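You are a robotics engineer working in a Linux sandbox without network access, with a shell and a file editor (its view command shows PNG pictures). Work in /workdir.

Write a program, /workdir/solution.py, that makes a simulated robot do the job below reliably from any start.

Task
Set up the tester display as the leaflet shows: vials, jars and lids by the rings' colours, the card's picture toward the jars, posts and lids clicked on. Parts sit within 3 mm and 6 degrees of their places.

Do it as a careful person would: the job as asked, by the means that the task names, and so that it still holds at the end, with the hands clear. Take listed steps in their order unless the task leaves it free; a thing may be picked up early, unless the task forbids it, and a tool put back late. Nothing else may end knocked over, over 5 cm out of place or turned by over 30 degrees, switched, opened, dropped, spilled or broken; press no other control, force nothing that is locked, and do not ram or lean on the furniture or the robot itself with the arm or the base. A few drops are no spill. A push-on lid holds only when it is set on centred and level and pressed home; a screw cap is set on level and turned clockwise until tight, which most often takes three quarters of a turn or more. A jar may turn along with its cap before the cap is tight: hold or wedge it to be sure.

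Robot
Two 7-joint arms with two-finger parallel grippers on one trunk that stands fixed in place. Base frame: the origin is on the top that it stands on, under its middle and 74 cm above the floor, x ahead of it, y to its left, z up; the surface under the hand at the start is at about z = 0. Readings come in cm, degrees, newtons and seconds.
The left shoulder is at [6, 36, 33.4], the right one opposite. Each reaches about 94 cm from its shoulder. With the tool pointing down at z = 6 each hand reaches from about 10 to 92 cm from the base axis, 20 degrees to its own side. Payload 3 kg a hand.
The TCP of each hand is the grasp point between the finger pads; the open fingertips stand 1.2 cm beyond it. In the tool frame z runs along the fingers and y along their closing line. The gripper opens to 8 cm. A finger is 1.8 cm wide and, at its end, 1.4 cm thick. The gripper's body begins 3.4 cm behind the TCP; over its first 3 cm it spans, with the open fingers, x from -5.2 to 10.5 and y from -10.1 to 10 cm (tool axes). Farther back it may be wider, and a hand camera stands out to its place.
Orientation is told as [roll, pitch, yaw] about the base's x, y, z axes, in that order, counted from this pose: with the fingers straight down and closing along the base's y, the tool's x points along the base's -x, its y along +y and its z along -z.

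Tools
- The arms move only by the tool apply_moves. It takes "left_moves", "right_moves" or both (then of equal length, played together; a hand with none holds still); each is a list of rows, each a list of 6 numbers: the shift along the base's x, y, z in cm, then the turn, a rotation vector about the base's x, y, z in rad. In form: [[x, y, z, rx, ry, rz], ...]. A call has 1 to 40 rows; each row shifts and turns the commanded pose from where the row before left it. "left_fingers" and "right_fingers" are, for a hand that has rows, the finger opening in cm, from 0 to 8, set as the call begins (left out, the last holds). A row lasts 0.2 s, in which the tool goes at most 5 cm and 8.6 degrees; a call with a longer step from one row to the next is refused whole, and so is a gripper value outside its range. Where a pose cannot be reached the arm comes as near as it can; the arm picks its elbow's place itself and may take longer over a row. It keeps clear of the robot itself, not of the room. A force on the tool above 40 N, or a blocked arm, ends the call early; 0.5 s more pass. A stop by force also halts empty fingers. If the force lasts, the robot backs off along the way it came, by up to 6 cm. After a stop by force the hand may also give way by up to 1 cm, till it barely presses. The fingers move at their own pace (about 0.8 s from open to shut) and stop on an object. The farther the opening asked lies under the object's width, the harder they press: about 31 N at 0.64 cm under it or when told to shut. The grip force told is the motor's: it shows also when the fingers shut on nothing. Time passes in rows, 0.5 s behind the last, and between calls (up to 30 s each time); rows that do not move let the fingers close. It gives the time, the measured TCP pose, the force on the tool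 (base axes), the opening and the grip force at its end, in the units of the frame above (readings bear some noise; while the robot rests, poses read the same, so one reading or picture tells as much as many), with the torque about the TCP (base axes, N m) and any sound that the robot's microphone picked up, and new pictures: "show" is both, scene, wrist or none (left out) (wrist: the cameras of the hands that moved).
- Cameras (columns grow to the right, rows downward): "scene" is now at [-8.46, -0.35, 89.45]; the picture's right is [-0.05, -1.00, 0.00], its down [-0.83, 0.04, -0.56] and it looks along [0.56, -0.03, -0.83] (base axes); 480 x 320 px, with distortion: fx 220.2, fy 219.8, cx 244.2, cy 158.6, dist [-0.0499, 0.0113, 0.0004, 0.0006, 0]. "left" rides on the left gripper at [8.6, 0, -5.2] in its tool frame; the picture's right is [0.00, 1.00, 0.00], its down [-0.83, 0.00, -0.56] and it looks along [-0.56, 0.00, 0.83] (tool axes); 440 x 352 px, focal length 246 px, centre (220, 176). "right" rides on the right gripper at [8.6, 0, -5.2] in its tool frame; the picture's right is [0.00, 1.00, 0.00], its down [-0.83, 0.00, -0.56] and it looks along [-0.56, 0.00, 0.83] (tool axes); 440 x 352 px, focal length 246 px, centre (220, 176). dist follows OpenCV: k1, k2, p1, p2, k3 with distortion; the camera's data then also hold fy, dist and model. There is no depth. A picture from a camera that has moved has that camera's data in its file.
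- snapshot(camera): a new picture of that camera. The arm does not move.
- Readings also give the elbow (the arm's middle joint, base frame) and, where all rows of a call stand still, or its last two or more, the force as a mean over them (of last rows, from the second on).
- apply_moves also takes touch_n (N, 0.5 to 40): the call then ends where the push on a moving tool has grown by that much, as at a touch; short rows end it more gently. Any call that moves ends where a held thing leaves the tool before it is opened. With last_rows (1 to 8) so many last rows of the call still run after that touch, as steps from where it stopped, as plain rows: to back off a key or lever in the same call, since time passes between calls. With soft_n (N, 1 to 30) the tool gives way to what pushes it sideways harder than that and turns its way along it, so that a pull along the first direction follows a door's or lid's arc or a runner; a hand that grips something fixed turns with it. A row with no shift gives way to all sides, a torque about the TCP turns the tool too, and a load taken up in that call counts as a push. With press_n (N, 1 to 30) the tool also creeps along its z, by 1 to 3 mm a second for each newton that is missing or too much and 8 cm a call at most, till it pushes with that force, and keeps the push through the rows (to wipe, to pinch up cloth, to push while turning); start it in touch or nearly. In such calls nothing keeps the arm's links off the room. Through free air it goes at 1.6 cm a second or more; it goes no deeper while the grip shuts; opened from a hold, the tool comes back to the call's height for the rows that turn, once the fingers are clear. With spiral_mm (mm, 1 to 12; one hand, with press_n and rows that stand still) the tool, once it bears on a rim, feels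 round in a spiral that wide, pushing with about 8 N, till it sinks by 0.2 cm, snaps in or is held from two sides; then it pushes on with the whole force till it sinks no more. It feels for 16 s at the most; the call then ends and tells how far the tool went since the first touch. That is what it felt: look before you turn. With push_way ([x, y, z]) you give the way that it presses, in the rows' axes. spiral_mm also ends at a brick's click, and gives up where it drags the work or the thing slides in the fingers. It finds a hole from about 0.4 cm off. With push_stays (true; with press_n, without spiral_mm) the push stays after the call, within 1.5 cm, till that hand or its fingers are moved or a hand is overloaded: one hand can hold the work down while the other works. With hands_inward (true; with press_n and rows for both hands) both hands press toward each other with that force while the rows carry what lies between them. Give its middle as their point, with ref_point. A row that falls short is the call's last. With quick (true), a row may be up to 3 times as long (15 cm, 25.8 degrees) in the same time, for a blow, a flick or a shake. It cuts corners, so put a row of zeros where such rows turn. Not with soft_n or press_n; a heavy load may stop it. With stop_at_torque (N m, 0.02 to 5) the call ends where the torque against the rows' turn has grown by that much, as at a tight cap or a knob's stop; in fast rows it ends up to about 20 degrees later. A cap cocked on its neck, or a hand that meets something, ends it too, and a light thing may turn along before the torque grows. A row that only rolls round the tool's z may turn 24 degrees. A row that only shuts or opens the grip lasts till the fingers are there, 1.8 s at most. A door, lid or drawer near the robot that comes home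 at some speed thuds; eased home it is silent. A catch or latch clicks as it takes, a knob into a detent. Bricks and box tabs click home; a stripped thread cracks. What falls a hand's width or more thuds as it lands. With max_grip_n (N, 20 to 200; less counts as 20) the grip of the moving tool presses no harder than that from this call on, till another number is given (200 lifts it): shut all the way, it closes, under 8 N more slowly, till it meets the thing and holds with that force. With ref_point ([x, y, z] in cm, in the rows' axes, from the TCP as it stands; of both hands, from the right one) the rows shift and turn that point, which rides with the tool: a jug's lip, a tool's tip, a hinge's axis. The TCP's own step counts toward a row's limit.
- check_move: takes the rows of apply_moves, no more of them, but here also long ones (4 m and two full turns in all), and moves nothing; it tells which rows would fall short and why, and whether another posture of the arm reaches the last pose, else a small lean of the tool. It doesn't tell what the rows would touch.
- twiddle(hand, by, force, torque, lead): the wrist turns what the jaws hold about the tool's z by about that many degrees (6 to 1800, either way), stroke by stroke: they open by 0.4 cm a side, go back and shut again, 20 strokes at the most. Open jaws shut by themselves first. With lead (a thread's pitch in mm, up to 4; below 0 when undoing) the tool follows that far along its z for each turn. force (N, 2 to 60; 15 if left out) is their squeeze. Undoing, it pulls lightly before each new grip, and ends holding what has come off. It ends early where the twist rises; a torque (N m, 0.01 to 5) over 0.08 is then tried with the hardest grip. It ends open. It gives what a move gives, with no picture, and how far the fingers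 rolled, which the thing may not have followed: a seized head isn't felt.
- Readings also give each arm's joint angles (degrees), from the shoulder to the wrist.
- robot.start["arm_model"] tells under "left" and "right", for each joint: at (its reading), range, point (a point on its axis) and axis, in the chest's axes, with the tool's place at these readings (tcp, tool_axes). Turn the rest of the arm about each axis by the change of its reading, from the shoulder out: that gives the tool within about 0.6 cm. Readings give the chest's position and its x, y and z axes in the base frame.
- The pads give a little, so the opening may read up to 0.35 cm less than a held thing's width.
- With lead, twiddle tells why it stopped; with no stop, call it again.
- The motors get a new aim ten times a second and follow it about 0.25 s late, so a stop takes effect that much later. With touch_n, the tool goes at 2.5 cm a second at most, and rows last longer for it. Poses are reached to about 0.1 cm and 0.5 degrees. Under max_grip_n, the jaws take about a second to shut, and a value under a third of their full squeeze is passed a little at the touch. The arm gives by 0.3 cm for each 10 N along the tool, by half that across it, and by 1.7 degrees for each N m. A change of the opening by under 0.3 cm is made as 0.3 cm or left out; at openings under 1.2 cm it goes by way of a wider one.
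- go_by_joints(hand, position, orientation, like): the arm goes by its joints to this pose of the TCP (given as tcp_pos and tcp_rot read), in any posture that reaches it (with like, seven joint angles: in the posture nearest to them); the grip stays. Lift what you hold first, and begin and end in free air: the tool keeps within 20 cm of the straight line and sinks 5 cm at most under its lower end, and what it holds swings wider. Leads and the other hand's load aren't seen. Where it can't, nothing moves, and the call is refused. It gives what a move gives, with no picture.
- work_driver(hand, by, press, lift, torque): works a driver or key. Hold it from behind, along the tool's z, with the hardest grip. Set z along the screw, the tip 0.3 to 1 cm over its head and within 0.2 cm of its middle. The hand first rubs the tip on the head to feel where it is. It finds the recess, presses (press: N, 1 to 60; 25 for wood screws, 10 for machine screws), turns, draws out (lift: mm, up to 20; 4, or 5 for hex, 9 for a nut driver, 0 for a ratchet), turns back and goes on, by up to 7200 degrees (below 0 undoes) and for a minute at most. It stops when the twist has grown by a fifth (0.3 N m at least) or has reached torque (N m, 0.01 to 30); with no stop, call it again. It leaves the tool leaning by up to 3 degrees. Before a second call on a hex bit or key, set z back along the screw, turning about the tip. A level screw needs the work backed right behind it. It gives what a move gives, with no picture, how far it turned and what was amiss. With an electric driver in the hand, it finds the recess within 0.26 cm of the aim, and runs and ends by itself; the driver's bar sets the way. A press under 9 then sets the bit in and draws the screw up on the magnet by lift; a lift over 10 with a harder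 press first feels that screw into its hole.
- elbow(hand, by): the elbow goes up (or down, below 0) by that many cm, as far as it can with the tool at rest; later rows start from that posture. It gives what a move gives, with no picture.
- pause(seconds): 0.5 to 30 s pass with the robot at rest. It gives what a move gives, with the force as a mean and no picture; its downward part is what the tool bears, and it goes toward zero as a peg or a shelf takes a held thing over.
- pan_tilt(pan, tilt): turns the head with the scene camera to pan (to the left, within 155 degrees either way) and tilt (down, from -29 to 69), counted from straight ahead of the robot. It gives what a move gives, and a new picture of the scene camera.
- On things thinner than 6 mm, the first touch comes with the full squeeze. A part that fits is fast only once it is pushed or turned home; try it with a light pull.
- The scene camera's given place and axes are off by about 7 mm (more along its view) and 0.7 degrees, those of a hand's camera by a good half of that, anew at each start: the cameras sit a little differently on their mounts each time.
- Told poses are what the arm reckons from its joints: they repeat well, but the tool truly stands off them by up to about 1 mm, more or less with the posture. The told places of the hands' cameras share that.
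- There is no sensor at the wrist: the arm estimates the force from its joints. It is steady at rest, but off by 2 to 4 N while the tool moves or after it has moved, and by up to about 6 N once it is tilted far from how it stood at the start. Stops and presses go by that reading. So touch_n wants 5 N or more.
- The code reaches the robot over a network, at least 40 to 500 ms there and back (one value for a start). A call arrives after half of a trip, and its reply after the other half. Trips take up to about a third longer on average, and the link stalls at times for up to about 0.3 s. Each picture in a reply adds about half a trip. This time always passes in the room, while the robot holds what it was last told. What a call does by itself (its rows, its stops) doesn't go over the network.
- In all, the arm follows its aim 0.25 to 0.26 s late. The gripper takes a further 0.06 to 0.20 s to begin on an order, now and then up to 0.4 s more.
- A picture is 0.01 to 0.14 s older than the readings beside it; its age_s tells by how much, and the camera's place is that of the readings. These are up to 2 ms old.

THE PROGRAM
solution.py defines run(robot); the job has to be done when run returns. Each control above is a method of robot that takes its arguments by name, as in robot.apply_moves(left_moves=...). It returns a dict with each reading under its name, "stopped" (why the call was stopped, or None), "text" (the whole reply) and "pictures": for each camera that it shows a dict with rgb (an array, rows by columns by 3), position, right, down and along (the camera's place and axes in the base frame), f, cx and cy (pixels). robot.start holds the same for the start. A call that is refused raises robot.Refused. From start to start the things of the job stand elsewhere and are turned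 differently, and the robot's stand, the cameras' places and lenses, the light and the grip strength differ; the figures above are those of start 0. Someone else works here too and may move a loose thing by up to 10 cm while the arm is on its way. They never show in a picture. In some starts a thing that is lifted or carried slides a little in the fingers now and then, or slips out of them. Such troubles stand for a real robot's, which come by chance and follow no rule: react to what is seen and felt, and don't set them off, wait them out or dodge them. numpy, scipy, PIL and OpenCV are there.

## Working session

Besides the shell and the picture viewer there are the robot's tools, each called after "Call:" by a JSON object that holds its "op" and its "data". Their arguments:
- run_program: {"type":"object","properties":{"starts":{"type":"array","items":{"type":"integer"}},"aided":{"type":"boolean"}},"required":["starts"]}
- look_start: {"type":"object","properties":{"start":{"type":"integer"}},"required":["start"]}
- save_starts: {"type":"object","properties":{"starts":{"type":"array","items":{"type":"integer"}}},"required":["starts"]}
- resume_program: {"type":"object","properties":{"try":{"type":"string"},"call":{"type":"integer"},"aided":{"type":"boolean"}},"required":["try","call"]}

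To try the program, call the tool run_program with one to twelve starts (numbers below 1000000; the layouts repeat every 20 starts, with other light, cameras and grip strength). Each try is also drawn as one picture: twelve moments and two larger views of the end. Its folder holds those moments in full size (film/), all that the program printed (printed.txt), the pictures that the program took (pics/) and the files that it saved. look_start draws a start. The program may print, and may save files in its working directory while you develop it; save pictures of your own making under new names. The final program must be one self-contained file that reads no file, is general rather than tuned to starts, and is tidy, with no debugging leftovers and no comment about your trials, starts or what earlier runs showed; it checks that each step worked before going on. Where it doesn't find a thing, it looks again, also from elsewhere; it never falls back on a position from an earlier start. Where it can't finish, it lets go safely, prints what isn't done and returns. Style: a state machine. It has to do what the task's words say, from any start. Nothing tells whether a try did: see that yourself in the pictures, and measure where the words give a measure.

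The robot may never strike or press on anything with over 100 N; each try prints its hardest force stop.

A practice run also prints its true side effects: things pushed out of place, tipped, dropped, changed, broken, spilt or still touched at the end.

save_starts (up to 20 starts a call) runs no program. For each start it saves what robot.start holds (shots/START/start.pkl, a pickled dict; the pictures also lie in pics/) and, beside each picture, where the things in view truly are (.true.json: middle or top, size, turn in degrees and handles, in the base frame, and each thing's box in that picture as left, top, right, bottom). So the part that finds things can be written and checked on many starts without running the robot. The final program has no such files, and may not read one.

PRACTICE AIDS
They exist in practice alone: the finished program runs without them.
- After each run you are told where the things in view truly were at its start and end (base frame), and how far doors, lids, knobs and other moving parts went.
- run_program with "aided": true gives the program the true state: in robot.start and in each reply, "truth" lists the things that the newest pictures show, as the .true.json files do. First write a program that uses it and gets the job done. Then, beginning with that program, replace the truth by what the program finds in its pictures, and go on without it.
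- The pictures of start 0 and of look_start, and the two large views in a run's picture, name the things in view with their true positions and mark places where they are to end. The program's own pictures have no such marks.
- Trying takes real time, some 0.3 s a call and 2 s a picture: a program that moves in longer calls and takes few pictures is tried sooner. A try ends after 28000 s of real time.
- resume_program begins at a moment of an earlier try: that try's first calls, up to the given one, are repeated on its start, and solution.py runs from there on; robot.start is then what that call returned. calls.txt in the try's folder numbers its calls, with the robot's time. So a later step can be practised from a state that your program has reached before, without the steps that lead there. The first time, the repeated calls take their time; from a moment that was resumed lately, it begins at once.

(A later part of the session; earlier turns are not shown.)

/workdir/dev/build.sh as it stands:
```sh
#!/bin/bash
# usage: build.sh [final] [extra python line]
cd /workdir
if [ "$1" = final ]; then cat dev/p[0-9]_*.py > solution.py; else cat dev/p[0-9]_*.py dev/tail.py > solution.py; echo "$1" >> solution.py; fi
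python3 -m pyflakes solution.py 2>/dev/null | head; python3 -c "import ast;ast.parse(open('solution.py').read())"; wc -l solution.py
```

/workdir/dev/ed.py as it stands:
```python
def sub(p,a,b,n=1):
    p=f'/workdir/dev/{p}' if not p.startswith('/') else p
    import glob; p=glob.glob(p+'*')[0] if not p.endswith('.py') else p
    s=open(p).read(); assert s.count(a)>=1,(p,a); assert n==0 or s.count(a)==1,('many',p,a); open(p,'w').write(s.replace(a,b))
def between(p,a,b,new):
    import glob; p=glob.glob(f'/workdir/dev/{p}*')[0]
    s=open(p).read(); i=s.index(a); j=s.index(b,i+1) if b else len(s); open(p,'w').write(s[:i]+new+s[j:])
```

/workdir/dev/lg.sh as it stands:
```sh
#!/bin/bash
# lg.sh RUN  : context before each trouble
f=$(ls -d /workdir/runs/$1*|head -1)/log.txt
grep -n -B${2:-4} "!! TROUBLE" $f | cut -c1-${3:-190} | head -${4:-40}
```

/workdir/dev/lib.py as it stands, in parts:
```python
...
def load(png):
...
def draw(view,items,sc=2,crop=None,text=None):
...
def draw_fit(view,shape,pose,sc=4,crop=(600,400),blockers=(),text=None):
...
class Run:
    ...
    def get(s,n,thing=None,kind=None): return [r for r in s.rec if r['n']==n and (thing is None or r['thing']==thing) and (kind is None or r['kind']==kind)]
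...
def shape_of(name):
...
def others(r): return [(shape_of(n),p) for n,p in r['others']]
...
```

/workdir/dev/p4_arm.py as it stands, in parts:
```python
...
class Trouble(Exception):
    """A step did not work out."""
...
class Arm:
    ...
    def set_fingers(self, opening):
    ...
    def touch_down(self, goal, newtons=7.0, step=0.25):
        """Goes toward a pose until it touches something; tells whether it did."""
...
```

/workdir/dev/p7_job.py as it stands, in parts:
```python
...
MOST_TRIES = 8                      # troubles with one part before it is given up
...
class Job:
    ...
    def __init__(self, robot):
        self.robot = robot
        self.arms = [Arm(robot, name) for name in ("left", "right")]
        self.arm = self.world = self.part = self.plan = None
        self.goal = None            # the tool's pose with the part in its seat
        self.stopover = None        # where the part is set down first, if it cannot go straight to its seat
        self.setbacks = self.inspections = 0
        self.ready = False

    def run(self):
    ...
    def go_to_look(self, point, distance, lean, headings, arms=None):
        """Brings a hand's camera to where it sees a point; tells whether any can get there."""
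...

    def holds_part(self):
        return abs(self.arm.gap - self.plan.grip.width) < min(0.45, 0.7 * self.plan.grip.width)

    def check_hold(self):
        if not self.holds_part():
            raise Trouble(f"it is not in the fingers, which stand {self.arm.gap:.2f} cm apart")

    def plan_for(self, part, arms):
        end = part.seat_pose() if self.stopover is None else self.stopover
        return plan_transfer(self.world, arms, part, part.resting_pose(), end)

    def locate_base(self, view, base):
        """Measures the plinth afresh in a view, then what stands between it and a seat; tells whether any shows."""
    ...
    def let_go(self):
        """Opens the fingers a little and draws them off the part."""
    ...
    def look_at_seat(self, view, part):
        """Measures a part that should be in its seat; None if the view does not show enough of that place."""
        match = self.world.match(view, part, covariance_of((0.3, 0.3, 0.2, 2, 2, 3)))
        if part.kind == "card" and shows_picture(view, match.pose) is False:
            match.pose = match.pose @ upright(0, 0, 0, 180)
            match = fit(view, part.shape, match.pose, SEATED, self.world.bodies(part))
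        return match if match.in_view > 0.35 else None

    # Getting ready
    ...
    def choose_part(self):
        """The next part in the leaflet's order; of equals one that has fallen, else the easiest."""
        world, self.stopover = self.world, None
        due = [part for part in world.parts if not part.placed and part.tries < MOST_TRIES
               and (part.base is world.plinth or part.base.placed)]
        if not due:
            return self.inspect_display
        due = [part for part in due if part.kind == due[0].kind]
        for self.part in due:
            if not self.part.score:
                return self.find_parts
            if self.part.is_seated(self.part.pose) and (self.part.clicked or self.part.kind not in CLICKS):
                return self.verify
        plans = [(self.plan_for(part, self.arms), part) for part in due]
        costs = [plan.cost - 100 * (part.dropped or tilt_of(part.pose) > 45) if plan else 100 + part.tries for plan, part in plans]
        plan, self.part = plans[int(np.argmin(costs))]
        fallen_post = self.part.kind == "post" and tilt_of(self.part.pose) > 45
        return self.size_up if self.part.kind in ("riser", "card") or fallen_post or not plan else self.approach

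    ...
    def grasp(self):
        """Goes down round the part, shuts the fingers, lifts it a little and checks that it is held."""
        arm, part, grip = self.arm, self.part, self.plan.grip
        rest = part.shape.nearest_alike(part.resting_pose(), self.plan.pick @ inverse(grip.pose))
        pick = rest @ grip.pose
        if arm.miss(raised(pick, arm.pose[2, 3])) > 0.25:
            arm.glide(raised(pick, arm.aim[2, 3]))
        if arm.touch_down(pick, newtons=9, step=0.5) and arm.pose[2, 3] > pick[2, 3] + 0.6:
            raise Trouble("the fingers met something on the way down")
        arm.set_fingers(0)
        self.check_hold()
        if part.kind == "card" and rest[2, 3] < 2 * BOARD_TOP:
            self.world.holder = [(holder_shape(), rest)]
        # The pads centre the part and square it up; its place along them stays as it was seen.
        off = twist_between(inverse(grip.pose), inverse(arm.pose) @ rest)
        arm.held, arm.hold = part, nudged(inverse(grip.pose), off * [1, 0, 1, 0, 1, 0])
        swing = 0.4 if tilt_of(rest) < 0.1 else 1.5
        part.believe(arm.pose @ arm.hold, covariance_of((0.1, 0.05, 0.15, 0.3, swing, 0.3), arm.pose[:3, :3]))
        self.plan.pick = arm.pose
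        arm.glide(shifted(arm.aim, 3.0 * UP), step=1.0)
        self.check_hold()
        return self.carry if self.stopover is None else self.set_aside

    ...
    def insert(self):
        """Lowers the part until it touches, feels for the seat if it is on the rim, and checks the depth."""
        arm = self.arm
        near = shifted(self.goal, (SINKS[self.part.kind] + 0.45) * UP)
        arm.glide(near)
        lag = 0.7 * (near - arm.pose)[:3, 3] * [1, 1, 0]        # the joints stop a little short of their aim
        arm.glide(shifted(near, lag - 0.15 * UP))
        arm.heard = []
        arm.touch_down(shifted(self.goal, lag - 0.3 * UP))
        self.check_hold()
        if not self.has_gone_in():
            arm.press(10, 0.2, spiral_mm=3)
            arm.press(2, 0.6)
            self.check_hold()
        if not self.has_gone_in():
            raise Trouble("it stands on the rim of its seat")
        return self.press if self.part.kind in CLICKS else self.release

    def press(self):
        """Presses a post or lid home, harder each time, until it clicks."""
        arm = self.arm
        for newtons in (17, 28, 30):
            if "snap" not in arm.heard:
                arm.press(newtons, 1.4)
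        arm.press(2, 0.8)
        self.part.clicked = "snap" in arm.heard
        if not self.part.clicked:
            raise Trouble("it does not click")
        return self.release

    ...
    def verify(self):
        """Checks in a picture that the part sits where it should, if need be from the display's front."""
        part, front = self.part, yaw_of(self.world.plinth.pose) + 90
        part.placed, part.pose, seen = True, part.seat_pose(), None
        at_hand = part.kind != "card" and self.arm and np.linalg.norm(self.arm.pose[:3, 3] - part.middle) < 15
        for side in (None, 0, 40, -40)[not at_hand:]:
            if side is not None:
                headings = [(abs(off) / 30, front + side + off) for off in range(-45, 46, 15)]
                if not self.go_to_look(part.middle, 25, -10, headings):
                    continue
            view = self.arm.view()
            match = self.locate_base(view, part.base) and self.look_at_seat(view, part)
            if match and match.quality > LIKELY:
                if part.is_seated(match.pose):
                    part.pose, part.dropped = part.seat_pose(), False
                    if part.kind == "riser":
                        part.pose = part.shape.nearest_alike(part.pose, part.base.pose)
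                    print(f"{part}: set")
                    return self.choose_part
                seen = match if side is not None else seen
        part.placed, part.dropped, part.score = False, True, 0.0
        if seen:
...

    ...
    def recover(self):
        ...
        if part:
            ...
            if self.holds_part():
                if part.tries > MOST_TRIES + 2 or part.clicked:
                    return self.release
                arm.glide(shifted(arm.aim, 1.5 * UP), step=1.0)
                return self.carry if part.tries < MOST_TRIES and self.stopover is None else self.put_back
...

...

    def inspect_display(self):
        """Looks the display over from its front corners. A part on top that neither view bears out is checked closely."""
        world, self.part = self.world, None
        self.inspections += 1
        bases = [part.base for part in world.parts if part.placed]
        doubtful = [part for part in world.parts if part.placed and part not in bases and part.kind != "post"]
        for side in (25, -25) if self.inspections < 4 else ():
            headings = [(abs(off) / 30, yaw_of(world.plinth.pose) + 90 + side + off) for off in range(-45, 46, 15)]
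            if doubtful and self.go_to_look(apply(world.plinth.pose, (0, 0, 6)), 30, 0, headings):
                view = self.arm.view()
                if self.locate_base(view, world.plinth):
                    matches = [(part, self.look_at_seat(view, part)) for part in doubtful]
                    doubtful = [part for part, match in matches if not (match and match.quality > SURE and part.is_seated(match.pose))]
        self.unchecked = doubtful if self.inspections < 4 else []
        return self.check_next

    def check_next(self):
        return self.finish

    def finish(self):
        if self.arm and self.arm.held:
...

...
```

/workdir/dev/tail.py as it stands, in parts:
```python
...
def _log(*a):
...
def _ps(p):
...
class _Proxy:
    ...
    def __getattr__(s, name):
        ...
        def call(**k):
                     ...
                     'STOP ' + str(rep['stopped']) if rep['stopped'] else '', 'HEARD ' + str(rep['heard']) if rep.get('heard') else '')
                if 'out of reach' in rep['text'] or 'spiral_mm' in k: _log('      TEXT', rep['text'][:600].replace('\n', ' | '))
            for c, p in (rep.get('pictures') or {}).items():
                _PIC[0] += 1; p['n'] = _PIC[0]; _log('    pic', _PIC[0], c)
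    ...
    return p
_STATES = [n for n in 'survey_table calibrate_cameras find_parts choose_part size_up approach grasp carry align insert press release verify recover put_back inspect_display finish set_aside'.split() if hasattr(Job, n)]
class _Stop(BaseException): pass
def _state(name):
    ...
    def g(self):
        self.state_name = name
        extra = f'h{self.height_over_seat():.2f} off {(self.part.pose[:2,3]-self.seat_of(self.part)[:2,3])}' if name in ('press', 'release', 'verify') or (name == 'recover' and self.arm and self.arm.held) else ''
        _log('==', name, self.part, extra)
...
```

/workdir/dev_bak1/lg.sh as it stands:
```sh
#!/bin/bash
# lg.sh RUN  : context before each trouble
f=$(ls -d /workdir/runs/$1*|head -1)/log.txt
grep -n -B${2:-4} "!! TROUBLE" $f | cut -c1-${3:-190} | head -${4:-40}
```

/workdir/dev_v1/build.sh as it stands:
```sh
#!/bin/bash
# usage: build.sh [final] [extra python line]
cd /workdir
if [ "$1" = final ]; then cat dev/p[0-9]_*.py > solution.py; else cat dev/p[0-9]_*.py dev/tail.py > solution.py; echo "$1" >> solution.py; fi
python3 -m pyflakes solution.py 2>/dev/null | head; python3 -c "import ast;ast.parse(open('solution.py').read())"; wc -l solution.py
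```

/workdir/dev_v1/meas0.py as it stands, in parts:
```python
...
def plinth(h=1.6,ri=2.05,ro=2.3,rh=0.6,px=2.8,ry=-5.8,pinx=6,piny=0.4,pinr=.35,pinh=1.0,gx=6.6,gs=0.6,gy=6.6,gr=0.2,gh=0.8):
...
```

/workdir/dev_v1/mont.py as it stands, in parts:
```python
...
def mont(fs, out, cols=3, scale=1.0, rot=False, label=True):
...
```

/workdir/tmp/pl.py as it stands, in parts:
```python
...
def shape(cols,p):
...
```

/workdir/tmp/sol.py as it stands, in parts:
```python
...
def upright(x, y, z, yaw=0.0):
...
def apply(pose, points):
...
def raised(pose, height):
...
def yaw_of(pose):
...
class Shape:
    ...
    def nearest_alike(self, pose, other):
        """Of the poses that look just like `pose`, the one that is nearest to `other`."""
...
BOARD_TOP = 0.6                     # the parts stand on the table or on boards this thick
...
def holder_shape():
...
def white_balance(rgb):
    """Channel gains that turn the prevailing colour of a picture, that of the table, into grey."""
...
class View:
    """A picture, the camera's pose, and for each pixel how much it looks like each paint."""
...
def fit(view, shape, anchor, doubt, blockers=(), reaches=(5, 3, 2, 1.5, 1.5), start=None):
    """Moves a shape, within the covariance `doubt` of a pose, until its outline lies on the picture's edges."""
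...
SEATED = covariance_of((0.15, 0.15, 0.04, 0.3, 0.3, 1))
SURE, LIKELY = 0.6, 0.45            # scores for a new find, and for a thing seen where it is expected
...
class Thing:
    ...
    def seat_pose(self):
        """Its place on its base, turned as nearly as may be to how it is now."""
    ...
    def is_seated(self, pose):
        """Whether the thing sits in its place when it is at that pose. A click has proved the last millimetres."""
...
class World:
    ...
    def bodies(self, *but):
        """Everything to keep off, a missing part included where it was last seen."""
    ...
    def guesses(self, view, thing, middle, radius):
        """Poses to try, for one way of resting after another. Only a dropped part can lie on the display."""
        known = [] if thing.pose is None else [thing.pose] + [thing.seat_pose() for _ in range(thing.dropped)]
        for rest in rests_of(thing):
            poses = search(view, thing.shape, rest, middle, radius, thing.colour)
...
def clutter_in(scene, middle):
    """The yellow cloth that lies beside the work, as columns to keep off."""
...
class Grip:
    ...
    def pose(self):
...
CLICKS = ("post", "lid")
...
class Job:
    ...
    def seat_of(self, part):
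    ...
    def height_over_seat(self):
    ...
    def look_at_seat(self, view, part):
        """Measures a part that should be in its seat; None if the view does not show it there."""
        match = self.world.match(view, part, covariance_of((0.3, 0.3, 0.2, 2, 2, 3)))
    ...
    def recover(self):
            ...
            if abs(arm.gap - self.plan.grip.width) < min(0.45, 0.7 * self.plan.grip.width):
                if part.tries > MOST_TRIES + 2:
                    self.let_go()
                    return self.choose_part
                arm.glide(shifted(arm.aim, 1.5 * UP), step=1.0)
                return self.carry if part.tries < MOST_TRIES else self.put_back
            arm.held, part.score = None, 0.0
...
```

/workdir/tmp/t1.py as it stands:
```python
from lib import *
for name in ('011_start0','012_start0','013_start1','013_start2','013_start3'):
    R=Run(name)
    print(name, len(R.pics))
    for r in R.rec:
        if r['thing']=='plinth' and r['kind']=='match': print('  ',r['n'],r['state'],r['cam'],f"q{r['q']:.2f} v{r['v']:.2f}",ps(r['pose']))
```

```bash
cd /workdir/dev && pgrep -af "t1.py"; python3 - <<'EOF'
from ed import *
between('p7','    def holds_part','    def plan_for','''    def holds_part(self):
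        return self.arm.gap > 0.5 * self.plan.grip.width

    def check_hold(self):
        if not self.holds_part():
            raise Trouble("it has slipped out of the fingers")

''')
sub('p7','''        arm.set_fingers(0)
        self.check_hold()
        if part.kind == "card" and rest[2, 3] < 2 * BOARD_TOP:
            self.world.holder = [(holder_shape(), rest)]
''','''        arm.set_fingers(0)
        if not self.holds_part() or abs(arm.gap - grip.width) > 0.45:
            raise Trouble(f"the fingers shut to {arm.gap:.2f} cm, which is not its width")
        if part.kind == "card" and not part.dropped:
            self.world.fixtures.append((holder_shape(), rest))
''')
sub('p7','''        self.plan.pick = arm.pose
''','''        self.plan.pick, part.clicked = arm.pose, False
''')
sub('p7','''        for self.part in due:
            if not self.part.score:
                return self.find_parts
            if self.part.is_seated(self.part.pose) and (self.part.clicked or self.part.kind not in CLICKS):
                return self.verify
''','''        for part in due:
            self.part = part
            if not part.score:
                return self.find_parts
            if part.is_seated(part.pose) and (part.clicked or part.kind not in CLICKS):
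                return self.verify
''')
sub('p7','''                if part.tries > MOST_TRIES + 2 or part.clicked:
                    return self.release
''','''                if part.tries > MOST_TRIES + 2:
                    arm.touch_down(raised(arm.pose, 0.0))
                    self.let_go()
                    return self.choose_part
''')
between('p7','    def inspect_display','    def finish','''    def inspect_display(self):
        """Looks the display over from the front; a part on top that no view bears out is verified anew."""
        world, self.part = self.world, None
        if self.inspected:
            return self.finish
        self.inspected, bases = True, [part.base for part in world.parts if part.placed]
        doubtful = [part for part in world.parts if part.placed and part not in bases and part.kind != "post"]
        for side in (20, -20):
            headings = [(abs(off) / 30, yaw_of(world.plinth.pose) + 90 + side + off) for off in range(-45, 46, 15)]
            if doubtful and self.go_to_look(apply(world.plinth.pose, (0, 0, 6)), 30, 0, headings):
                view = self.arm.view()
                if self.locate_base(view, world.plinth):
                    matches = [self.look_at_seat(view, part) for part in doubtful]
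                    doubtful = [part for part, match in zip(doubtful, matches) if not (match and part.is_seated(match.pose))]
        for part in doubtful:
            part.placed = False
        return self.choose_part

''')
sub('p7','''        self.setbacks = self.inspections = 0
        self.ready = False
''','''        self.setbacks = 0
        self.ready = self.inspected = False
''')
sub('p7','''None if the view does not show enough of that place."""''','''None if the view does not show it there."""''')
sub('p7','''            match.pose = match.pose @ upright(0, 0, 0, 180)
            match = fit(view, part.shape, match.pose, SEATED, self.world.bodies(part))
        return match if match.in_view > 0.35 else None
''','''            match = fit(view, part.shape, match.pose @ upright(0, 0, 0, 180), SEATED, self.world.bodies(part))
        return match if match.quality > LIKELY and match.in_view > 0.35 else None
''')
sub('p7','''            if match and match.quality > LIKELY:
                if part.is_seated(match.pose):
                    part.pose, part.dropped = part.seat_pose(), False
                    if part.kind == "riser":
                        part.pose = part.shape.nearest_alike(part.pose, part.base.pose)
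                    print(f"{part}: set")
                    return self.choose_part
                seen = match if side is not None else seen
''','''            if match and part.is_seated(match.pose):
                part.pose, part.dropped = part.base.pose @ part.seat, False
                print(f"{part}: set")
                return self.choose_part
            seen = match or seen
''')
sub('p5','''        known = [] if thing.pose is None else [thing.pose] + [thing.seat_pose() for _ in range(thing.dropped)]
''','''        known = [] if thing.pose is None else [thing.pose, thing.seat_pose()] if thing.dropped else [thing.pose]
''')
sub('tail.py',"""        extra = f'h{self.height_over_seat():.2f} off {(self.part.pose[:2,3]-self.seat_of(self.part)[:2,3])}' if""","""        extra = f'h{self.part.pose[2,3]-self.part.seat_pose()[2,3]:.2f} off {(self.part.pose[:2,3]-self.part.seat_pose()[:2,3])}' if""")
sub('tail.py',"""if 'out of reach' in rep['text'] or 'spiral_mm' in k: _log('      TEXT', rep['text'][:600].replace('\\n', ' | '))""","""if 'out of reach' in rep['text'] or 'spiral_mm' in k: _log('      TEXT', rep['text'][-400:].replace('\\n', ' | '))""")
sub('tail.py',"""_STATES =""","""_plan_detour = plan_detour
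def plan_detour(world, arms, thing, spots):
    t = _time.time(); p = _plan_detour(world, arms, thing, spots)
    _log('  detour', thing, len(spots), 'spots', p is not None and _ps(p), f'{_time.time()-t:.1f}s'); return p
_STATES =""")
EOF
grep -n "heard" p4_arm.py tail.py | head; ./build.sh "_STOP = lambda job, name: job.setbacks > 10"; python3 sim_plan.py 0 2 4 8 9 13 17 19 18 14
```

```text
p4_arm.py:30:        self.parked, self.heard = False, []
p4_arm.py:40:        if reply.get("heard"):
p4_arm.py:41:            self.heard.append(reply["heard"])
tail.py:23:                     'STOP ' + str(rep['stopped']) if rep['stopped'] else '', 'HEARD ' + str(rep['heard']) if rep.get('heard') else '')
1954 solution.py
0 st0.94 pL0.7 pL1.2 rR0.7 cL2.0 vR4.1 vR0.9 vR0.9 vR0.9 jL2.2 jL2.3 jL2.4 jL2.4 lR2.0 lL2.1 lR2.3 21s
2 st0.94 pL0.6 pL1.1 rR2.2 cL1.5 vR3.1 vR0.9 vR0.9 vR1.2 jL2.1 jL2.2 jL2.2 jL2.3 lR2.1 lL2.1 lR2.4 22s
4 st0.95 pL0.7 pR1.1 rR0.8 cL1.4 vR2.7 vR1.0 vL2.1 vR3.6 jL2.2 jL2.3 jL2.4 jL2.4 lL1.9 lR2.1 lL2.3 36s
8 st0.96 pL0.7 pR1.1 rR2.2 cL0.9 vR4.2 vR0.9 vR0.9 vR1.0 jL2.2 jL2.3 jL2.3 jL2.3 lL1.9 lR2.1 lR2.3 21s
9 st0.94 pL0.7 pL1.1 rL2.6 cL1.2 vR2.3 vR0.8 vR0.9 vR1.0 jL2.2 jL2.2 jL2.3 jL2.4 lL1.9 lR2.2 lL2.5 21s
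13 st0.92 pL0.7 pL1.2 rR2.4 cL1.1 vR2.1 vR0.8 vR0.9 vR1.1 jL2.4 jR2.5 jR2.6 jL3.8 lR2.0 lR2.2 lR2.2 24s
17 st0.92 pL0.7 pL1.2 rR1.9 cL1.1 vR2.1 vR0.9 vR0.9 vR1.3 jL2.5 jL2.8 jL2.8 jR3.6 lR2.0 lR2.2 lR2.3 23s
19 st0.94 pL0.7 pR1.1 rR2.5 cL1.2 vR2.8 vR1.2 vR1.3 vR1.8 jL2.2 jL2.2 jL2.3 jL2.5 lL1.9 lR2.1 lL2.3 25s
18 st0.98 pR1.3 pR1.9 rR0.9 cR0.9 vR0.9 vR1.0 vR1.2 vR1.3 jR2.3 jR2.3 jR2.4 jR2.5 lR1.9 lR1.9 lR2.0 22s
14 st0.93 pL0.6 pL1.2 rR2.2 cL0.9 vR0.8 vR0.8 vR0.9 vR1.3 jL2.2 jL2.3 jL2.3 jL2.5 lL1.9 lR2.1 lR2.3 18s
```

```bash
cd /workdir/dev && pkill -f "t1.py vial jar"; python3 - <<'EOF'
from ed import *
sub('p4','self.parked, self.heard = False, []','self.parked = self.heard_click = False')
sub('p4','''        if reply.get("heard"):
            self.heard.append(reply["heard"])
''','''        self.heard_click |= any(sound in str(reply.get("heard")) for sound in ("snap", "click"))
''')
sub('p7','arm.heard = []','arm.heard_click = False')
sub('p7','''if "snap" not in arm.heard:''','if not arm.heard_click:')
sub('p7','''self.part.clicked = "snap" in arm.heard''','self.part.clicked = arm.heard_click')
EOF
./build.sh "_STOP = lambda job, name: job.setbacks > 10"
```

```text
1953 solution.py
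```

Call:
{"op": "run_program", "data": {"starts": [22,24,29,37]}}

```text
start 22: the program ran to its end; ended at 781 s after 459 calls; force stops 0; side effects: none; picture: runs/016_start22/film.png
truly, at the start (base frame, cm): display plinth middle [51.3, 3.2, 1.3], turned -107.0 degrees; display riser middle [46.5, -27.5, 2.6], turned 90.0 degrees; header card middle [36.2, -27.5, 4.8], turned 90.0 degrees; pink serum vial middle [59.1, -27.3, 3.8], turned 7.0 degrees; pink cream jar middle [67.6, 32.8, 1.6], turned 168.0 degrees; teal serum vial middle [66.6, -33.4, 1.1], turned -91.0 degrees; teal cream jar middle [59.0, 32.7, 2.2], turned 90.0 degrees; orange serum vial middle [67.6, -17.1, 3.2], turned 137.0 degrees; orange cream jar middle [52.0, 25.5, 2.2], turned 90.0 degrees; purple serum vial middle [65.4, -26.3, 3.2], turned 68.0 degrees; purple cream jar middle [52.0, 32.7, 2.2], turned 90.0 degrees; card post middle [41.0, 40.5, 4.6], turned 90.0 degrees; card post middle [52.0, 40.5, 4.6], turned 90.0 degrees; pink jar lid middle [38.0, 32.7, 1.3], turned 90.0 degrees; teal jar lid middle [38.0, 25.5, 1.3], turned 90.0 degrees; orange jar lid middle [45.0, 32.7, 1.3], turned 90.0 degrees
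truly, at the end (base frame, cm): display plinth middle [51.3, 3.3, 1.3], turned -107.0 degrees; display riser middle [52.6, 3.0, 3.4], turned -107.0 degrees; header card middle [58.1, 1.3, 11.8], turned -107.0 degrees; pink serum vial middle [55.0, 11.3, 7.4], turned 36.0 degrees; pink cream jar middle [48.6, 13.2, 3.0], turned 137.0 degrees; teal serum vial middle [53.5, 5.7, 7.4], turned -162.0 degrees; teal cream jar middle [46.8, 7.7, 3.0], turned 60.0 degrees; orange serum vial middle [51.7, 0.2, 7.4], turned 152.0 degrees; orange cream jar middle [45.2, 2.2, 3.0], turned 63.0 degrees; purple serum vial middle [50.1, -5.4, 7.4], turned 98.0 degrees; purple cream jar middle [43.6, -3.5, 3.0], turned 45.0 degrees; card post middle [60.1, 8.0, 5.4], turned 74.0 degrees; card post middle [56.1, -5.4, 5.4], turned 73.0 degrees; pink jar lid middle [48.6, 13.2, 4.5], turned 75.0 degrees; teal jar lid middle [46.8, 7.7, 4.5], turned -45.0 degrees; orange jar lid middle [45.2, 2.2, 4.5], turned 60.0 degrees
post: set
post: set
riser: set
card: set
teal vial: set
pink vial: set
purple vial: set
orange vial: set
purple jar: set
teal jar: set
pink jar: set
orange jar: set
purple lid: set
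pink lid: set
orange lid: set
teal lid: set
The display is set up.
calls 459 pics 104 sim 781s real 802s

start 24: the program ran to its end; ended at 847 s after 347 calls; force stops 0; side effects: none; picture: runs/016_start24/film.png
truly, at the start (base frame, cm): display plinth middle [54.3, -6.2, 1.3], turned 170.0 degrees; display riser middle [48.9, -32.8, 2.6], turned -99.0 degrees; header card middle [35.8, -38.0, 4.8], turned 92.0 degrees; pink serum vial middle [67.3, -27.6, 3.2], turned 4.0 degrees; pink cream jar middle [67.6, 11.1, 1.6], turned -6.0 degrees; teal serum vial middle [54.3, -48.0, 3.8], turned 68.0 degrees; teal cream jar middle [64.5, 21.8, 1.9], turned -22.0 degrees; orange serum vial middle [58.3, -28.5, 3.8], turned -167.0 degrees; orange cream jar middle [52.0, 15.5, 2.2], turned 90.0 degrees; purple serum vial middle [66.6, -43.5, 1.1], turned -90.0 degrees; purple cream jar middle [52.0, 22.7, 2.2], turned 90.0 degrees; card post middle [41.0, 30.5, 4.6], turned 90.0 degrees; card post middle [52.0, 30.5, 4.6], turned 90.0 degrees; pink jar lid middle [38.0, 22.7, 1.3], turned 90.0 degrees; teal jar lid middle [38.8, 14.6, 1.3], turned 178.0 degrees; orange jar lid middle [45.0, 22.7, 1.3], turned 90.0 degrees
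truly, at the end (base frame, cm): display plinth middle [54.3, -6.2, 1.3], turned 170.0 degrees; display riser middle [54.2, -7.6, 3.4], turned 170.0 degrees; header card middle [53.2, -13.2, 11.8], turned 170.0 degrees; pink serum vial middle [62.8, -9.0, 7.4], turned 34.0 degrees; pink cream jar middle [63.9, -2.3, 3.0], turned -21.0 degrees; teal serum vial middle [54.3, -48.0, 3.8], turned 68.0 degrees; teal cream jar middle [68.7, 25.8, 1.6], turned -69.0 degrees; orange serum vial middle [51.4, -7.0, 7.4], turned -108.0 degrees; orange cream jar middle [52.5, -0.2, 3.0], turned 90.0 degrees; purple serum vial middle [45.6, -6.0, 7.4], turned -79.0 degrees; purple cream jar middle [46.8, 0.8, 3.0], turned 60.0 degrees; card post middle [46.2, -12.0, 5.4], turned 170.0 degrees; card post middle [60.0, -14.4, 5.4], turned 170.0 degrees; pink jar lid middle [38.0, 22.7, 1.3], turned 90.0 degrees; teal jar lid middle [38.8, 14.6, 1.3], turned 178.0 degrees; orange jar lid middle [45.0, 22.7, 1.3], turned 90.0 degrees
post: set
post: set
riser: set
card: set
purple vial: set
pink vial: set
approach (orange vial): it found no way there; nothing moved
carry (orange vial): the left hand was stopped: stopped in row 4 (left hand): the held thing left the tool; the commanded pose is now the measured one
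orange vial: set
approach (teal vial): no grip is free and in reach
approach (teal vial): no grip is free and in reach
approach (teal vial): no grip is free and in reach
approach (teal vial): no grip is free and in reach
approach (teal vial): no grip is free and in reach
approach (teal vial): no grip is free and in reach
approach (teal vial): no grip is free and in reach
approach (teal vial): no grip is free and in reach
purple jar: set
orange jar: set
pink jar: set
approach (teal jar): it is not where it was
stopped early
calls 346 pics 78 sim 846s real 890s

start 29: the program ran to its end; ended at 797 s after 486 calls; force stops 0; side effects: none; picture: runs/016_start29/film.png
truly, at the start (base frame, cm): display plinth middle [51.3, 8.3, 1.3], turned 87.0 degrees; display riser middle [44.5, -22.5, 2.6], turned -71.0 degrees; header card middle [36.2, -22.5, 4.8], turned 90.0 degrees; pink serum vial middle [57.0, -19.3, 3.8], turned -134.0 degrees; pink cream jar middle [64.1, 26.1, 1.9], turned -37.0 degrees; teal serum vial middle [59.1, -39.0, 1.1], turned 3.0 degrees; teal cream jar middle [59.0, 37.7, 2.2], turned 90.0 degrees; orange serum vial middle [61.8, -14.9, 3.8], turned -94.0 degrees; orange cream jar middle [53.1, 26.9, 2.2], turned 50.0 degrees; purple serum vial middle [65.5, -26.2, 3.2], turned 147.0 degrees; purple cream jar middle [52.0, 37.7, 2.2], turned 90.0 degrees; card post middle [41.0, 45.5, 4.6], turned 90.0 degrees; card post middle [52.0, 45.5, 4.6], turned 90.0 degrees; pink jar lid middle [38.0, 37.7, 1.3], turned 90.0 degrees; teal jar lid middle [38.0, 30.5, 1.3], turned 90.0 degrees; orange jar lid middle [45.1, 35.6, 1.3], turned -13.0 degrees
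truly, at the end (base frame, cm): display plinth middle [51.4, 8.4, 1.3], turned 87.0 degrees; display riser middle [50.0, 8.4, 3.4], turned 87.0 degrees; header card middle [44.3, 8.8, 11.8], turned 87.0 degrees; pink serum vial middle [49.5, -0.3, 7.4], turned -101.0 degrees; pink cream jar middle [56.3, -0.6, 3.0], turned -82.0 degrees; teal serum vial middle [49.9, 5.5, 7.4], turned -97.0 degrees; teal cream jar middle [56.6, 5.2, 3.0], turned 59.0 degrees; orange serum vial middle [50.3, 11.3, 7.4], turned -64.0 degrees; orange cream jar middle [57.0, 11.0, 3.0], turned 5.0 degrees; purple serum vial middle [50.6, 17.1, 7.4], turned -168.0 degrees; purple cream jar middle [57.3, 16.7, 3.0], turned 59.0 degrees; card post middle [44.7, 15.8, 5.4], turned 87.0 degrees; card post middle [43.9, 1.8, 5.4], turned 87.0 degrees; pink jar lid middle [56.3, -0.6, 4.5], turned 102.0 degrees; teal jar lid middle [56.6, 5.2, 4.5], turned 57.0 degrees; orange jar lid middle [57.0, 11.0, 4.5], turned -43.0 degrees
post: set
post: set
grasp (riser): the fingers met something on the way down
grasp (riser): the fingers met something on the way down
riser: set
size_up (card): it is not where it was
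card: set
teal vial: set
purple vial: set
pink vial: set
orange vial: set
purple jar: set
teal jar: set
pink jar: set
orange jar: set
orange lid: set
purple lid: set
approach (teal lid): it found no way there; nothing moved
teal lid: set
pink lid: set
The display is set up.
calls 485 pics 110 sim 797s real 824s

start 37: the program ran to its end; ended at 863 s after 476 calls; force stops 0; side effects: none; picture: runs/016_start37/film.png
truly, at the start (base frame, cm): display plinth middle [55.1, 8.3, 1.3], turned -8.0 degrees; display riser middle [46.5, -17.8, 2.6], turned 124.0 degrees; header card middle [36.2, -27.5, 4.8], turned 90.0 degrees; pink serum vial middle [57.3, -25.5, 3.8], turned -42.0 degrees; pink cream jar middle [67.9, 23.7, 1.6], turned -110.0 degrees; teal serum vial middle [61.9, -43.3, 1.1], turned 3.0 degrees; teal cream jar middle [67.8, 31.1, 1.6], turned 21.0 degrees; orange serum vial middle [66.5, -19.4, 3.2], turned 60.0 degrees; orange cream jar middle [51.8, 25.8, 2.2], turned 91.0 degrees; purple serum vial middle [61.7, -29.2, 3.8], turned -72.0 degrees; purple cream jar middle [51.7, 33.0, 2.2], turned 91.0 degrees; card post middle [40.6, 40.6, 4.6], turned 91.0 degrees; card post middle [51.6, 40.8, 4.6], turned 91.0 degrees; pink jar lid middle [37.7, 32.7, 1.3], turned 91.0 degrees; teal jar lid middle [37.0, 26.5, 1.3], turned 124.0 degrees; orange jar lid middle [44.5, 33.9, 1.3], turned -70.0 degrees
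truly, at the end (base frame, cm): display plinth middle [55.1, 8.3, 1.3], turned -8.0 degrees; display riser middle [55.3, 9.6, 3.4], turned 172.0 degrees; header card middle [56.2, 15.3, 11.8], turned -8.0 degrees; pink serum vial middle [46.6, 10.8, 7.4], turned 3.0 degrees; pink cream jar middle [45.7, 4.1, 3.0], turned -23.0 degrees; teal serum vial middle [52.4, 10.1, 7.4], turned 112.0 degrees; teal cream jar middle [51.4, 3.3, 3.0], turned 7.0 degrees; orange serum vial middle [58.2, 9.1, 7.4], turned 89.0 degrees; orange cream jar middle [57.1, 2.3, 3.0], turned 107.0 degrees; purple serum vial middle [63.9, 8.3, 7.4], turned -72.0 degrees; purple cream jar middle [62.9, 1.6, 3.0], turned 90.0 degrees; card post middle [49.2, 16.3, 5.4], turned 172.0 degrees; card post middle [63.0, 14.3, 5.4], turned -8.0 degrees; pink jar lid middle [45.7, 4.1, 4.5], turned 57.0 degrees; teal jar lid middle [51.4, 3.3, 4.5], turned 95.0 degrees; orange jar lid middle [57.1, 2.3, 4.5], turned -98.0 degrees
post: set
post: set
riser: set
card: set
teal vial: set
purple vial: set
pink vial: set
orange vial: set
purple jar: set
pink jar: set
teal jar: set
orange jar: set
teal lid: set
carry (pink lid): the right hand was stopped: stopped in row 3 (right hand): the held thing left the tool; the commanded pose is now the measured one
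pink lid: set
orange lid: set
purple lid: set
The display is set up.
calls 476 pics 107 sim 863s real 867s
```

```bash
cd /workdir/dev; L=../runs/016_start24/log.txt; grep -n "plan teal vial\|detour\|TROUBLE\|find .* teal vial\|match .* teal vial" $L | cut -c1-170 | head -40; echo; tail -45 $L | grep -v "^.*END" | cut -c1-170
```

```text
61:[ 42    88s r  78]   find 11 teal vial q0.00 v0.00 
75:[ 42    88s r  82]   find 11 teal vial q0.00 v0.00 
87:[ 47   111s r  97]   find 12 teal vial q0.94 v1.00 (54.43,-47.86,0.42) y5.1 t0.2
287:[153   320s r 324]   plan teal vial (54.39,-47.95,0.71) y3.1 t1.0 None 2.7s
334:[175   372s r 379]   plan teal vial (54.38,-47.95,0.67) y3.2 t0.6 None 3.1s
381:[198   420s r 430]   plan teal vial (54.39,-47.96,0.65) y2.7 t0.4 None 3.3s
390:[201   437s r 445]   plan teal vial (54.39,-47.96,0.65) y2.7 t0.4 None 3.4s
408:[210   462s r 471] !! TROUBLE carry orange vial the left hand was stopped: stopped in row 4 (left hand): the held thing left the tool; the commanded pose is now the m
421:[217   474s r 484]   plan teal vial (54.35,-47.97,0.66) y2.7 t0.4 None 2.9s
465:[238   521s r 535]   plan teal vial (54.35,-47.97,0.66) y2.7 t0.4 None 3.1s
471:[242   532s r 542]   find 54 teal vial q0.82 v1.00 (54.38,-47.83,0.68) y2.6 t0.7
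472:[242   532s r 545]   plan teal vial (54.38,-47.83,0.68) y2.7 t0.7 None 3.0s
473:[242   532s r 548]   plan teal vial (54.38,-47.83,0.68) y2.7 t0.7 None 3.0s
474:[242   532s r 549]   plan teal vial (54.38,-47.83,0.68) y2.7 t0.7 None 0.7s
475:[242   532s r 549]   plan teal vial (54.38,-47.83,0.68) y2.7 t0.7 None 0.7s
476:[242   532s r 550]   plan teal vial (54.38,-47.83,0.68) y2.7 t0.7 None 0.7s
477:[242   532s r 551]   plan teal vial (54.38,-47.83,0.68) y2.7 t0.7 None 0.7s
478:[242   532s r 551]   detour teal vial 60 spots False 6.0s
480:[242   532s r 554]   plan teal vial (54.38,-47.83,0.68) y2.7 t0.7 None 3.5s
481:[242   532s r 554] !! TROUBLE approach teal vial no grip is free and in reach
486:[244   547s r 567]   plan teal vial (54.38,-47.83,0.68) y2.7 t0.7 None 3.8s
491:[247   557s r 573]   find 55 teal vial q0.86 v1.00 (54.44,-47.92,0.67) y2.5 t1.1
492:[247   557s r 576]   plan teal vial (54.44,-47.92,0.67) y2.7 t1.1 None 3.3s
493:[247   557s r 579]   plan teal vial (54.44,-47.92,0.67) y2.7 t1.1 None 3.2s
494:[247   557s r 580]   plan teal vial (54.44,-47.92,0.67) y2.7 t1.1 None 0.7s
495:[247   557s r 581]   plan teal vial (54.44,-47.92,0.67) y2.7 t1.1 None 0.7s
496:[247   557s r 582]   plan teal vial (54.44,-47.92,0.67) y2.7 t1.1 None 0.7s
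497:[247   557s r 582]   plan teal vial (54.44,-47.92,0.67) y2.7 t1.1 None 0.7s
498:[247   557s r 582]   detour teal vial 71 spots False 6.2s
500:[247   557s r 585]   plan teal vial (54.44,-47.92,0.67) y2.7 t1.1 None 3.1s
501:[247   557s r 585] !! TROUBLE approach teal vial no grip is free and in reach
506:[249   573s r 597]   plan teal vial (54.44,-47.92,0.67) y2.7 t1.1 None 3.1s
511:[252   582s r 604]   find 56 teal vial q0.87 v1.00 (54.42,-47.79,0.62) y-0.0 t0.7
512:[252   582s r 607]   plan teal vial (54.42,-47.79,0.62) y2.7 t0.7 None 3.0s
513:[252   582s r 610]   plan teal vial (54.42,-47.79,0.62) y2.7 t0.7 None 3.1s
514:[252   582s r 611]   plan teal vial (54.42,-47.79,0.62) y2.7 t0.7 None 0.9s
515:[252   582s r 612]   plan teal vial (54.42,-47.79,0.62) y2.7 t0.7 None 0.7s
516:[252   582s r 612]   plan teal vial (54.42,-47.79,0.62) y2.7 t0.7 None 0.7s
517:[252   582s r 613]   plan teal vial (54.42,-47.79,0.62) y2.7 t0.7 None 0.7s
518:[252   582s r 613]   detour teal vial 60 spots False 6.2s

[334   824s r 871]   match 75 plinth q0.86 v0.37 (54.31,-6.21,0.07) y169.9 t0.1 d [ 0.02 -0.02  0.04]
[334   824s r 871] == insert pink jar 
[335   826s r 872]     apply l 1  [63.8, -2.21, 5.05] [-0.4, -8.1, -111.7] F [-1.6, -0.8, 1.0] g 3.68 J [26, 47, 7, 92, 5, 40, -84] ez 48.89  
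[336   827s r 873]     apply l 1  [63.93, -2.2, 4.91] [-0.3, -8.1, -111.7] F [-2.5, -2.1, -0.4] g 3.68 J [26, 47, 7, 92, 5, 40, -84] ez 48.8  
[337   829s r 875]     apply l 6 {'touch_n': 7.0} [63.89, -2.31, 3.87] [-0.3, -8.2, -111.7] F [-2.1, -2.7, 2.9] g 3.68 J [26, 49, 7, 91, 4, 39, -84] ez 48.21 STOP stopped
[337   829s r 875] == release pink jar h-0.01 off [-0.01 -0.07]
[338   830s r 877]     apply l 1 {'left_fingers': 4.34} [63.92, -2.17, 3.88] [-0.3, -8.1, -111.7] F [-1.8, -3.0, 0.6] g 4.3 J [26, 48, 7, 92, 4, 39, -84] ez 48.2  
[339   832s r 877]     apply l 4  [63.89, -2.16, 11.51] [-0.4, -8.1, -111.7] F [-1.2, -4.7, 1.8] g 4.3 J [25, 40, 8, 94, 4, 46, -83] ez 52.31  
[339   832s r 877] == verify pink jar h0.00 off [0.02 0.07]
[340   832s r 878]     pic 76 left
[340   832s r 878]   match 76 plinth q0.99 v0.49 (54.28,-6.22,0.04) y169.9 t0.1 d [-0.03 -0.01 -0.03]
[340   832s r 878]   match 76 pink jar q0.87 v0.80 (63.82,-2.38,1.36) y-111.8 t0.1 d [ 0.01 -0.05 -0.07]
[340   832s r 878] == choose_part pink jar 
[340   832s r 879]   plan teal jar (64.22,21.76,0.44) y0.2 t11.1 ('left', (2.35, 3.74, 0.0, 0.0, 8, 0.0, 0.0), 0, -75, np.float64(2.53)) 1.3s
[340   832s r 879] == approach teal jar 
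[340   832s r 881]   plan teal jar (64.22,21.76,0.44) y0.2 t11.1 ('left', (2.35, 3.74, 0.0, 0.0, 8, 0.0, 0.0), 0, -75, np.float64(2.53)) 1.3s
[341   838s r 883]     apply l 6  [63.95, -2.2, 34.03] [-0.3, -8.1, -111.7] F [-0.2, -1.4, 1.3] g 4.3 J [24, 26, 10, 82, 4, 71, -80] ez 58.31  
[342   841s r 885]     go_by l 0  [64.71, 21.77, 33.97] [0.1, 3.2, 0.2] F [-3.3, -0.9, 1.7] g 4.3 J [13, 11, 0, 102, 1, 70, 14] ez 62.79  
[343   843s r 886]     apply l 6 {'left_fingers': 8.0} [64.71, 21.78, 13.81] [0.1, 3.2, 0.2] F [-3.7, -2.0, 1.9] g 7.98 J [13, 26, 1, 113, 0, 45, 13] ez 58.3  
[344   843s r 886]     pic 77 left
[344   843s r 886]   match 77 teal jar q0.90 v1.00 (64.23,21.72,0.36) y0.4 t11.6 d [ 0.01 -0.04 -0.08]
[344   843s r 887]   plan teal jar (64.22,21.74,0.43) y0.2 t11.2 ('left', (2.35, 3.74, 0.0, 0.0, 8, 0.0, 0.0), 0, -75, np.float64(2.53)) 0.6s
[345   846s r 889]     apply l 6 {'left_fingers': 5.04} [64.73, 21.76, 5.97] [0.1, 3.2, 0.2] F [-2.3, -1.7, 1.1] g 5.08 J [13, 35, 1, 112, 0, 36, 13] ez 54.7  
[346   846s r 889]     pic 78 left
[346   846s r 889]   match 78 teal jar q0.02 v1.00 (64.29,21.98,0.46) y0.4 t11.2 d [0.07 0.23 0.03]
[346   846s r 890]   find 78 teal jar q0.00 v0.00 
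[346   846s r 890] !! TROUBLE approach teal jar it is not where it was
[346   846s r 890] == recover teal jar 
```

```bash
cd /workdir/dev && ./lg.sh 016_start29 5 170 24; grep -n "found no way" -B3 ../runs/016_start2[49]/log.txt | cut -c1-200 | head; grep -c "spiral_mm" ../runs/016*/log.txt
```

```text
215-[118   190s r 185]     pic 28 right
216-[118   190s r 185]   match 28 riser q0.74 v0.87 (44.48,-22.62,0.68) y108.1 t0.3 d [ 0.06 -0.03 -0.03]
217-[118   190s r 186]   find 28 riser q0.74 v0.87 (44.48,-22.62,0.69) y108.1 t0.3
218-[118   190s r 186] == grasp riser 
219-[119   193s r 188]     apply r 7 {'touch_n': 9} [44.35, -22.61, 5.5] [0.5, 0.2, 108.2] F [-0.5, -1.0, -2.3] g 5.71 J [20, 14, -1, 154, 0, 13, -89] ez 62.01 STOP stopp
220:[119   193s r 188] !! TROUBLE grasp riser the fingers met something on the way down
--
242-[131   214s r 204]     pic 31 left
243-[131   214s r 205]   match 31 riser q0.77 v0.86 (44.48,-22.48,0.70) y108.3 t0.2 d [ 0.02 -0.02  0.03]
244-[131   214s r 205]   find 31 riser q0.77 v0.86 (44.48,-22.48,0.70) y108.3 t0.2
245-[131   214s r 205] == grasp riser 
246-[132   216s r 207]     apply l 7 {'touch_n': 9} [44.5, -22.53, 5.57] [-0.4, 0.0, -72.0] F [-0.3, 1.1, 1.8] g 5.71 J [55, 48, 2, 89, -1, 43, -15] ez 48.6 STOP stopped 
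247:[132   216s r 207] !! TROUBLE grasp riser the fingers met something on the way down
--
303-[161   269s r 263]     go_by r 0  [42.03, -61.24, 42.02] [0.1, -0.1, -34.7] F [1.4, 0.2, -1.4] g 3.6 J [-34, -22, -1, 128, 0, 73, 0] ez 65.8  
304-[162   271s r 264]     go_by l 0  [60.95, 34.31, 34.1] [0.0, 0.0, -0.1] F [-0.2, 0.3, 0.8] g 6.29 J [-2, 0, 4, 117, 0, 63, 2] ez 64.99  
305-[163   273s r 266]     apply l 3 {'left_fingers': 8.0} [60.99, 34.18, 23.21] [0.1, 0.0, -0.1] F [0.8, -0.4, 1.1] g 7.99 J [-2, 8, 4, 125, -1, 48, 2] ez 63.68  
306-[164   273s r 266]     pic 38 left
307-[164   273s r 267]   find 38 card q0.00 v0.00 
308:[164   273s r 267] !! TROUBLE size_up card it is not where it was
../runs/016_start22/log.txt:1
../runs/016_start24/log.txt:1
../runs/016_start29/log.txt:0
../runs/016_start37/log.txt:0
```

```bash
cd /workdir/dev && grep -n " card q" ../runs/016_start29/log.txt | cut -c1-150 | head -12; python3 - <<'EOF'
from lib import *
R=Run('016_start29'); ims=[]
rs=[r for r in R.rec if r['thing']=='card' and r['q']>.4][:2]
for r in rs: ims.append(draw_fit(R.view(r),shape_of('card'),r['pose'],1.3,None,others(r),f"{r['n']} q{r['q']:.2f} v{r['v']:.2f}"))
R=Run('016_start24'); r=R.get(54,'teal vial')[0]
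import pickle as pk
sys.argv=['x']
st=pk.load(open('/workdir/shots/4/start.pkl','rb'))
sc=[f for f in R.pics if 'scene' in f][0]; pic=load(sc); rgb=pic['rgb']
scene=View(pic, white_balance(rgb[len(rgb) // 3:, rgb.shape[1] // 4:-rgb.shape[1] // 4]))
cl=clutter_in(scene,(54.3,-6.2)); print([p[:2,3] for s,p in cl])
ims.append(draw(R.view(r),cl,1.3))
mont(ims,'/workdir/tmp/a.png',3)
EOF
```

```text
60:[ 43    75s r  62]   find 11 card q0.00 v0.00 
74:[ 43    75s r  70]   find 11 card q0.00 v0.00 
85:[ 48    90s r  83]   find 12 card q0.00 v0.00 
90:[ 48    90s r  84]   find 12 card q0.00 v0.00 
95:[ 52    96s r  90]   find 13 card q0.00 v0.00 
101:[ 57   105s r  96]   find 14 card q0.61 v0.99 (65.77,34.20,0.61) y-90.1 t0.1
307:[164   273s r 267]   find 38 card q0.00 v0.00 
317:[169   283s r 274]   find 39 card q0.00 v0.00 
324:[175   294s r 284]   find 41 card q0.00 v0.00 
330:[180   304s r 292]   find 42 card q0.98 v1.00 (36.68,-22.58,0.60) y89.7 t0.1
339:[185   314s r 300]   find 43 card q0.92 v1.00 (36.78,-22.48,0.64) y89.8 t0.1
346:[189   320s r 305]   match 44 card q1.00 v0.94 (36.73,-22.52,0.64) y89.8 t0.1 d [-0.05 -0.03  0.  ]
[array([ 25., -65.]), array([ 25., -60.]), array([ 30., -65.]), array([ 30., -60.]), array([ 30., -55.]), array([ 35., -65.]), array([ 35., -60.]), array([ 35., -55.]), array([ 35., -50.])]
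```

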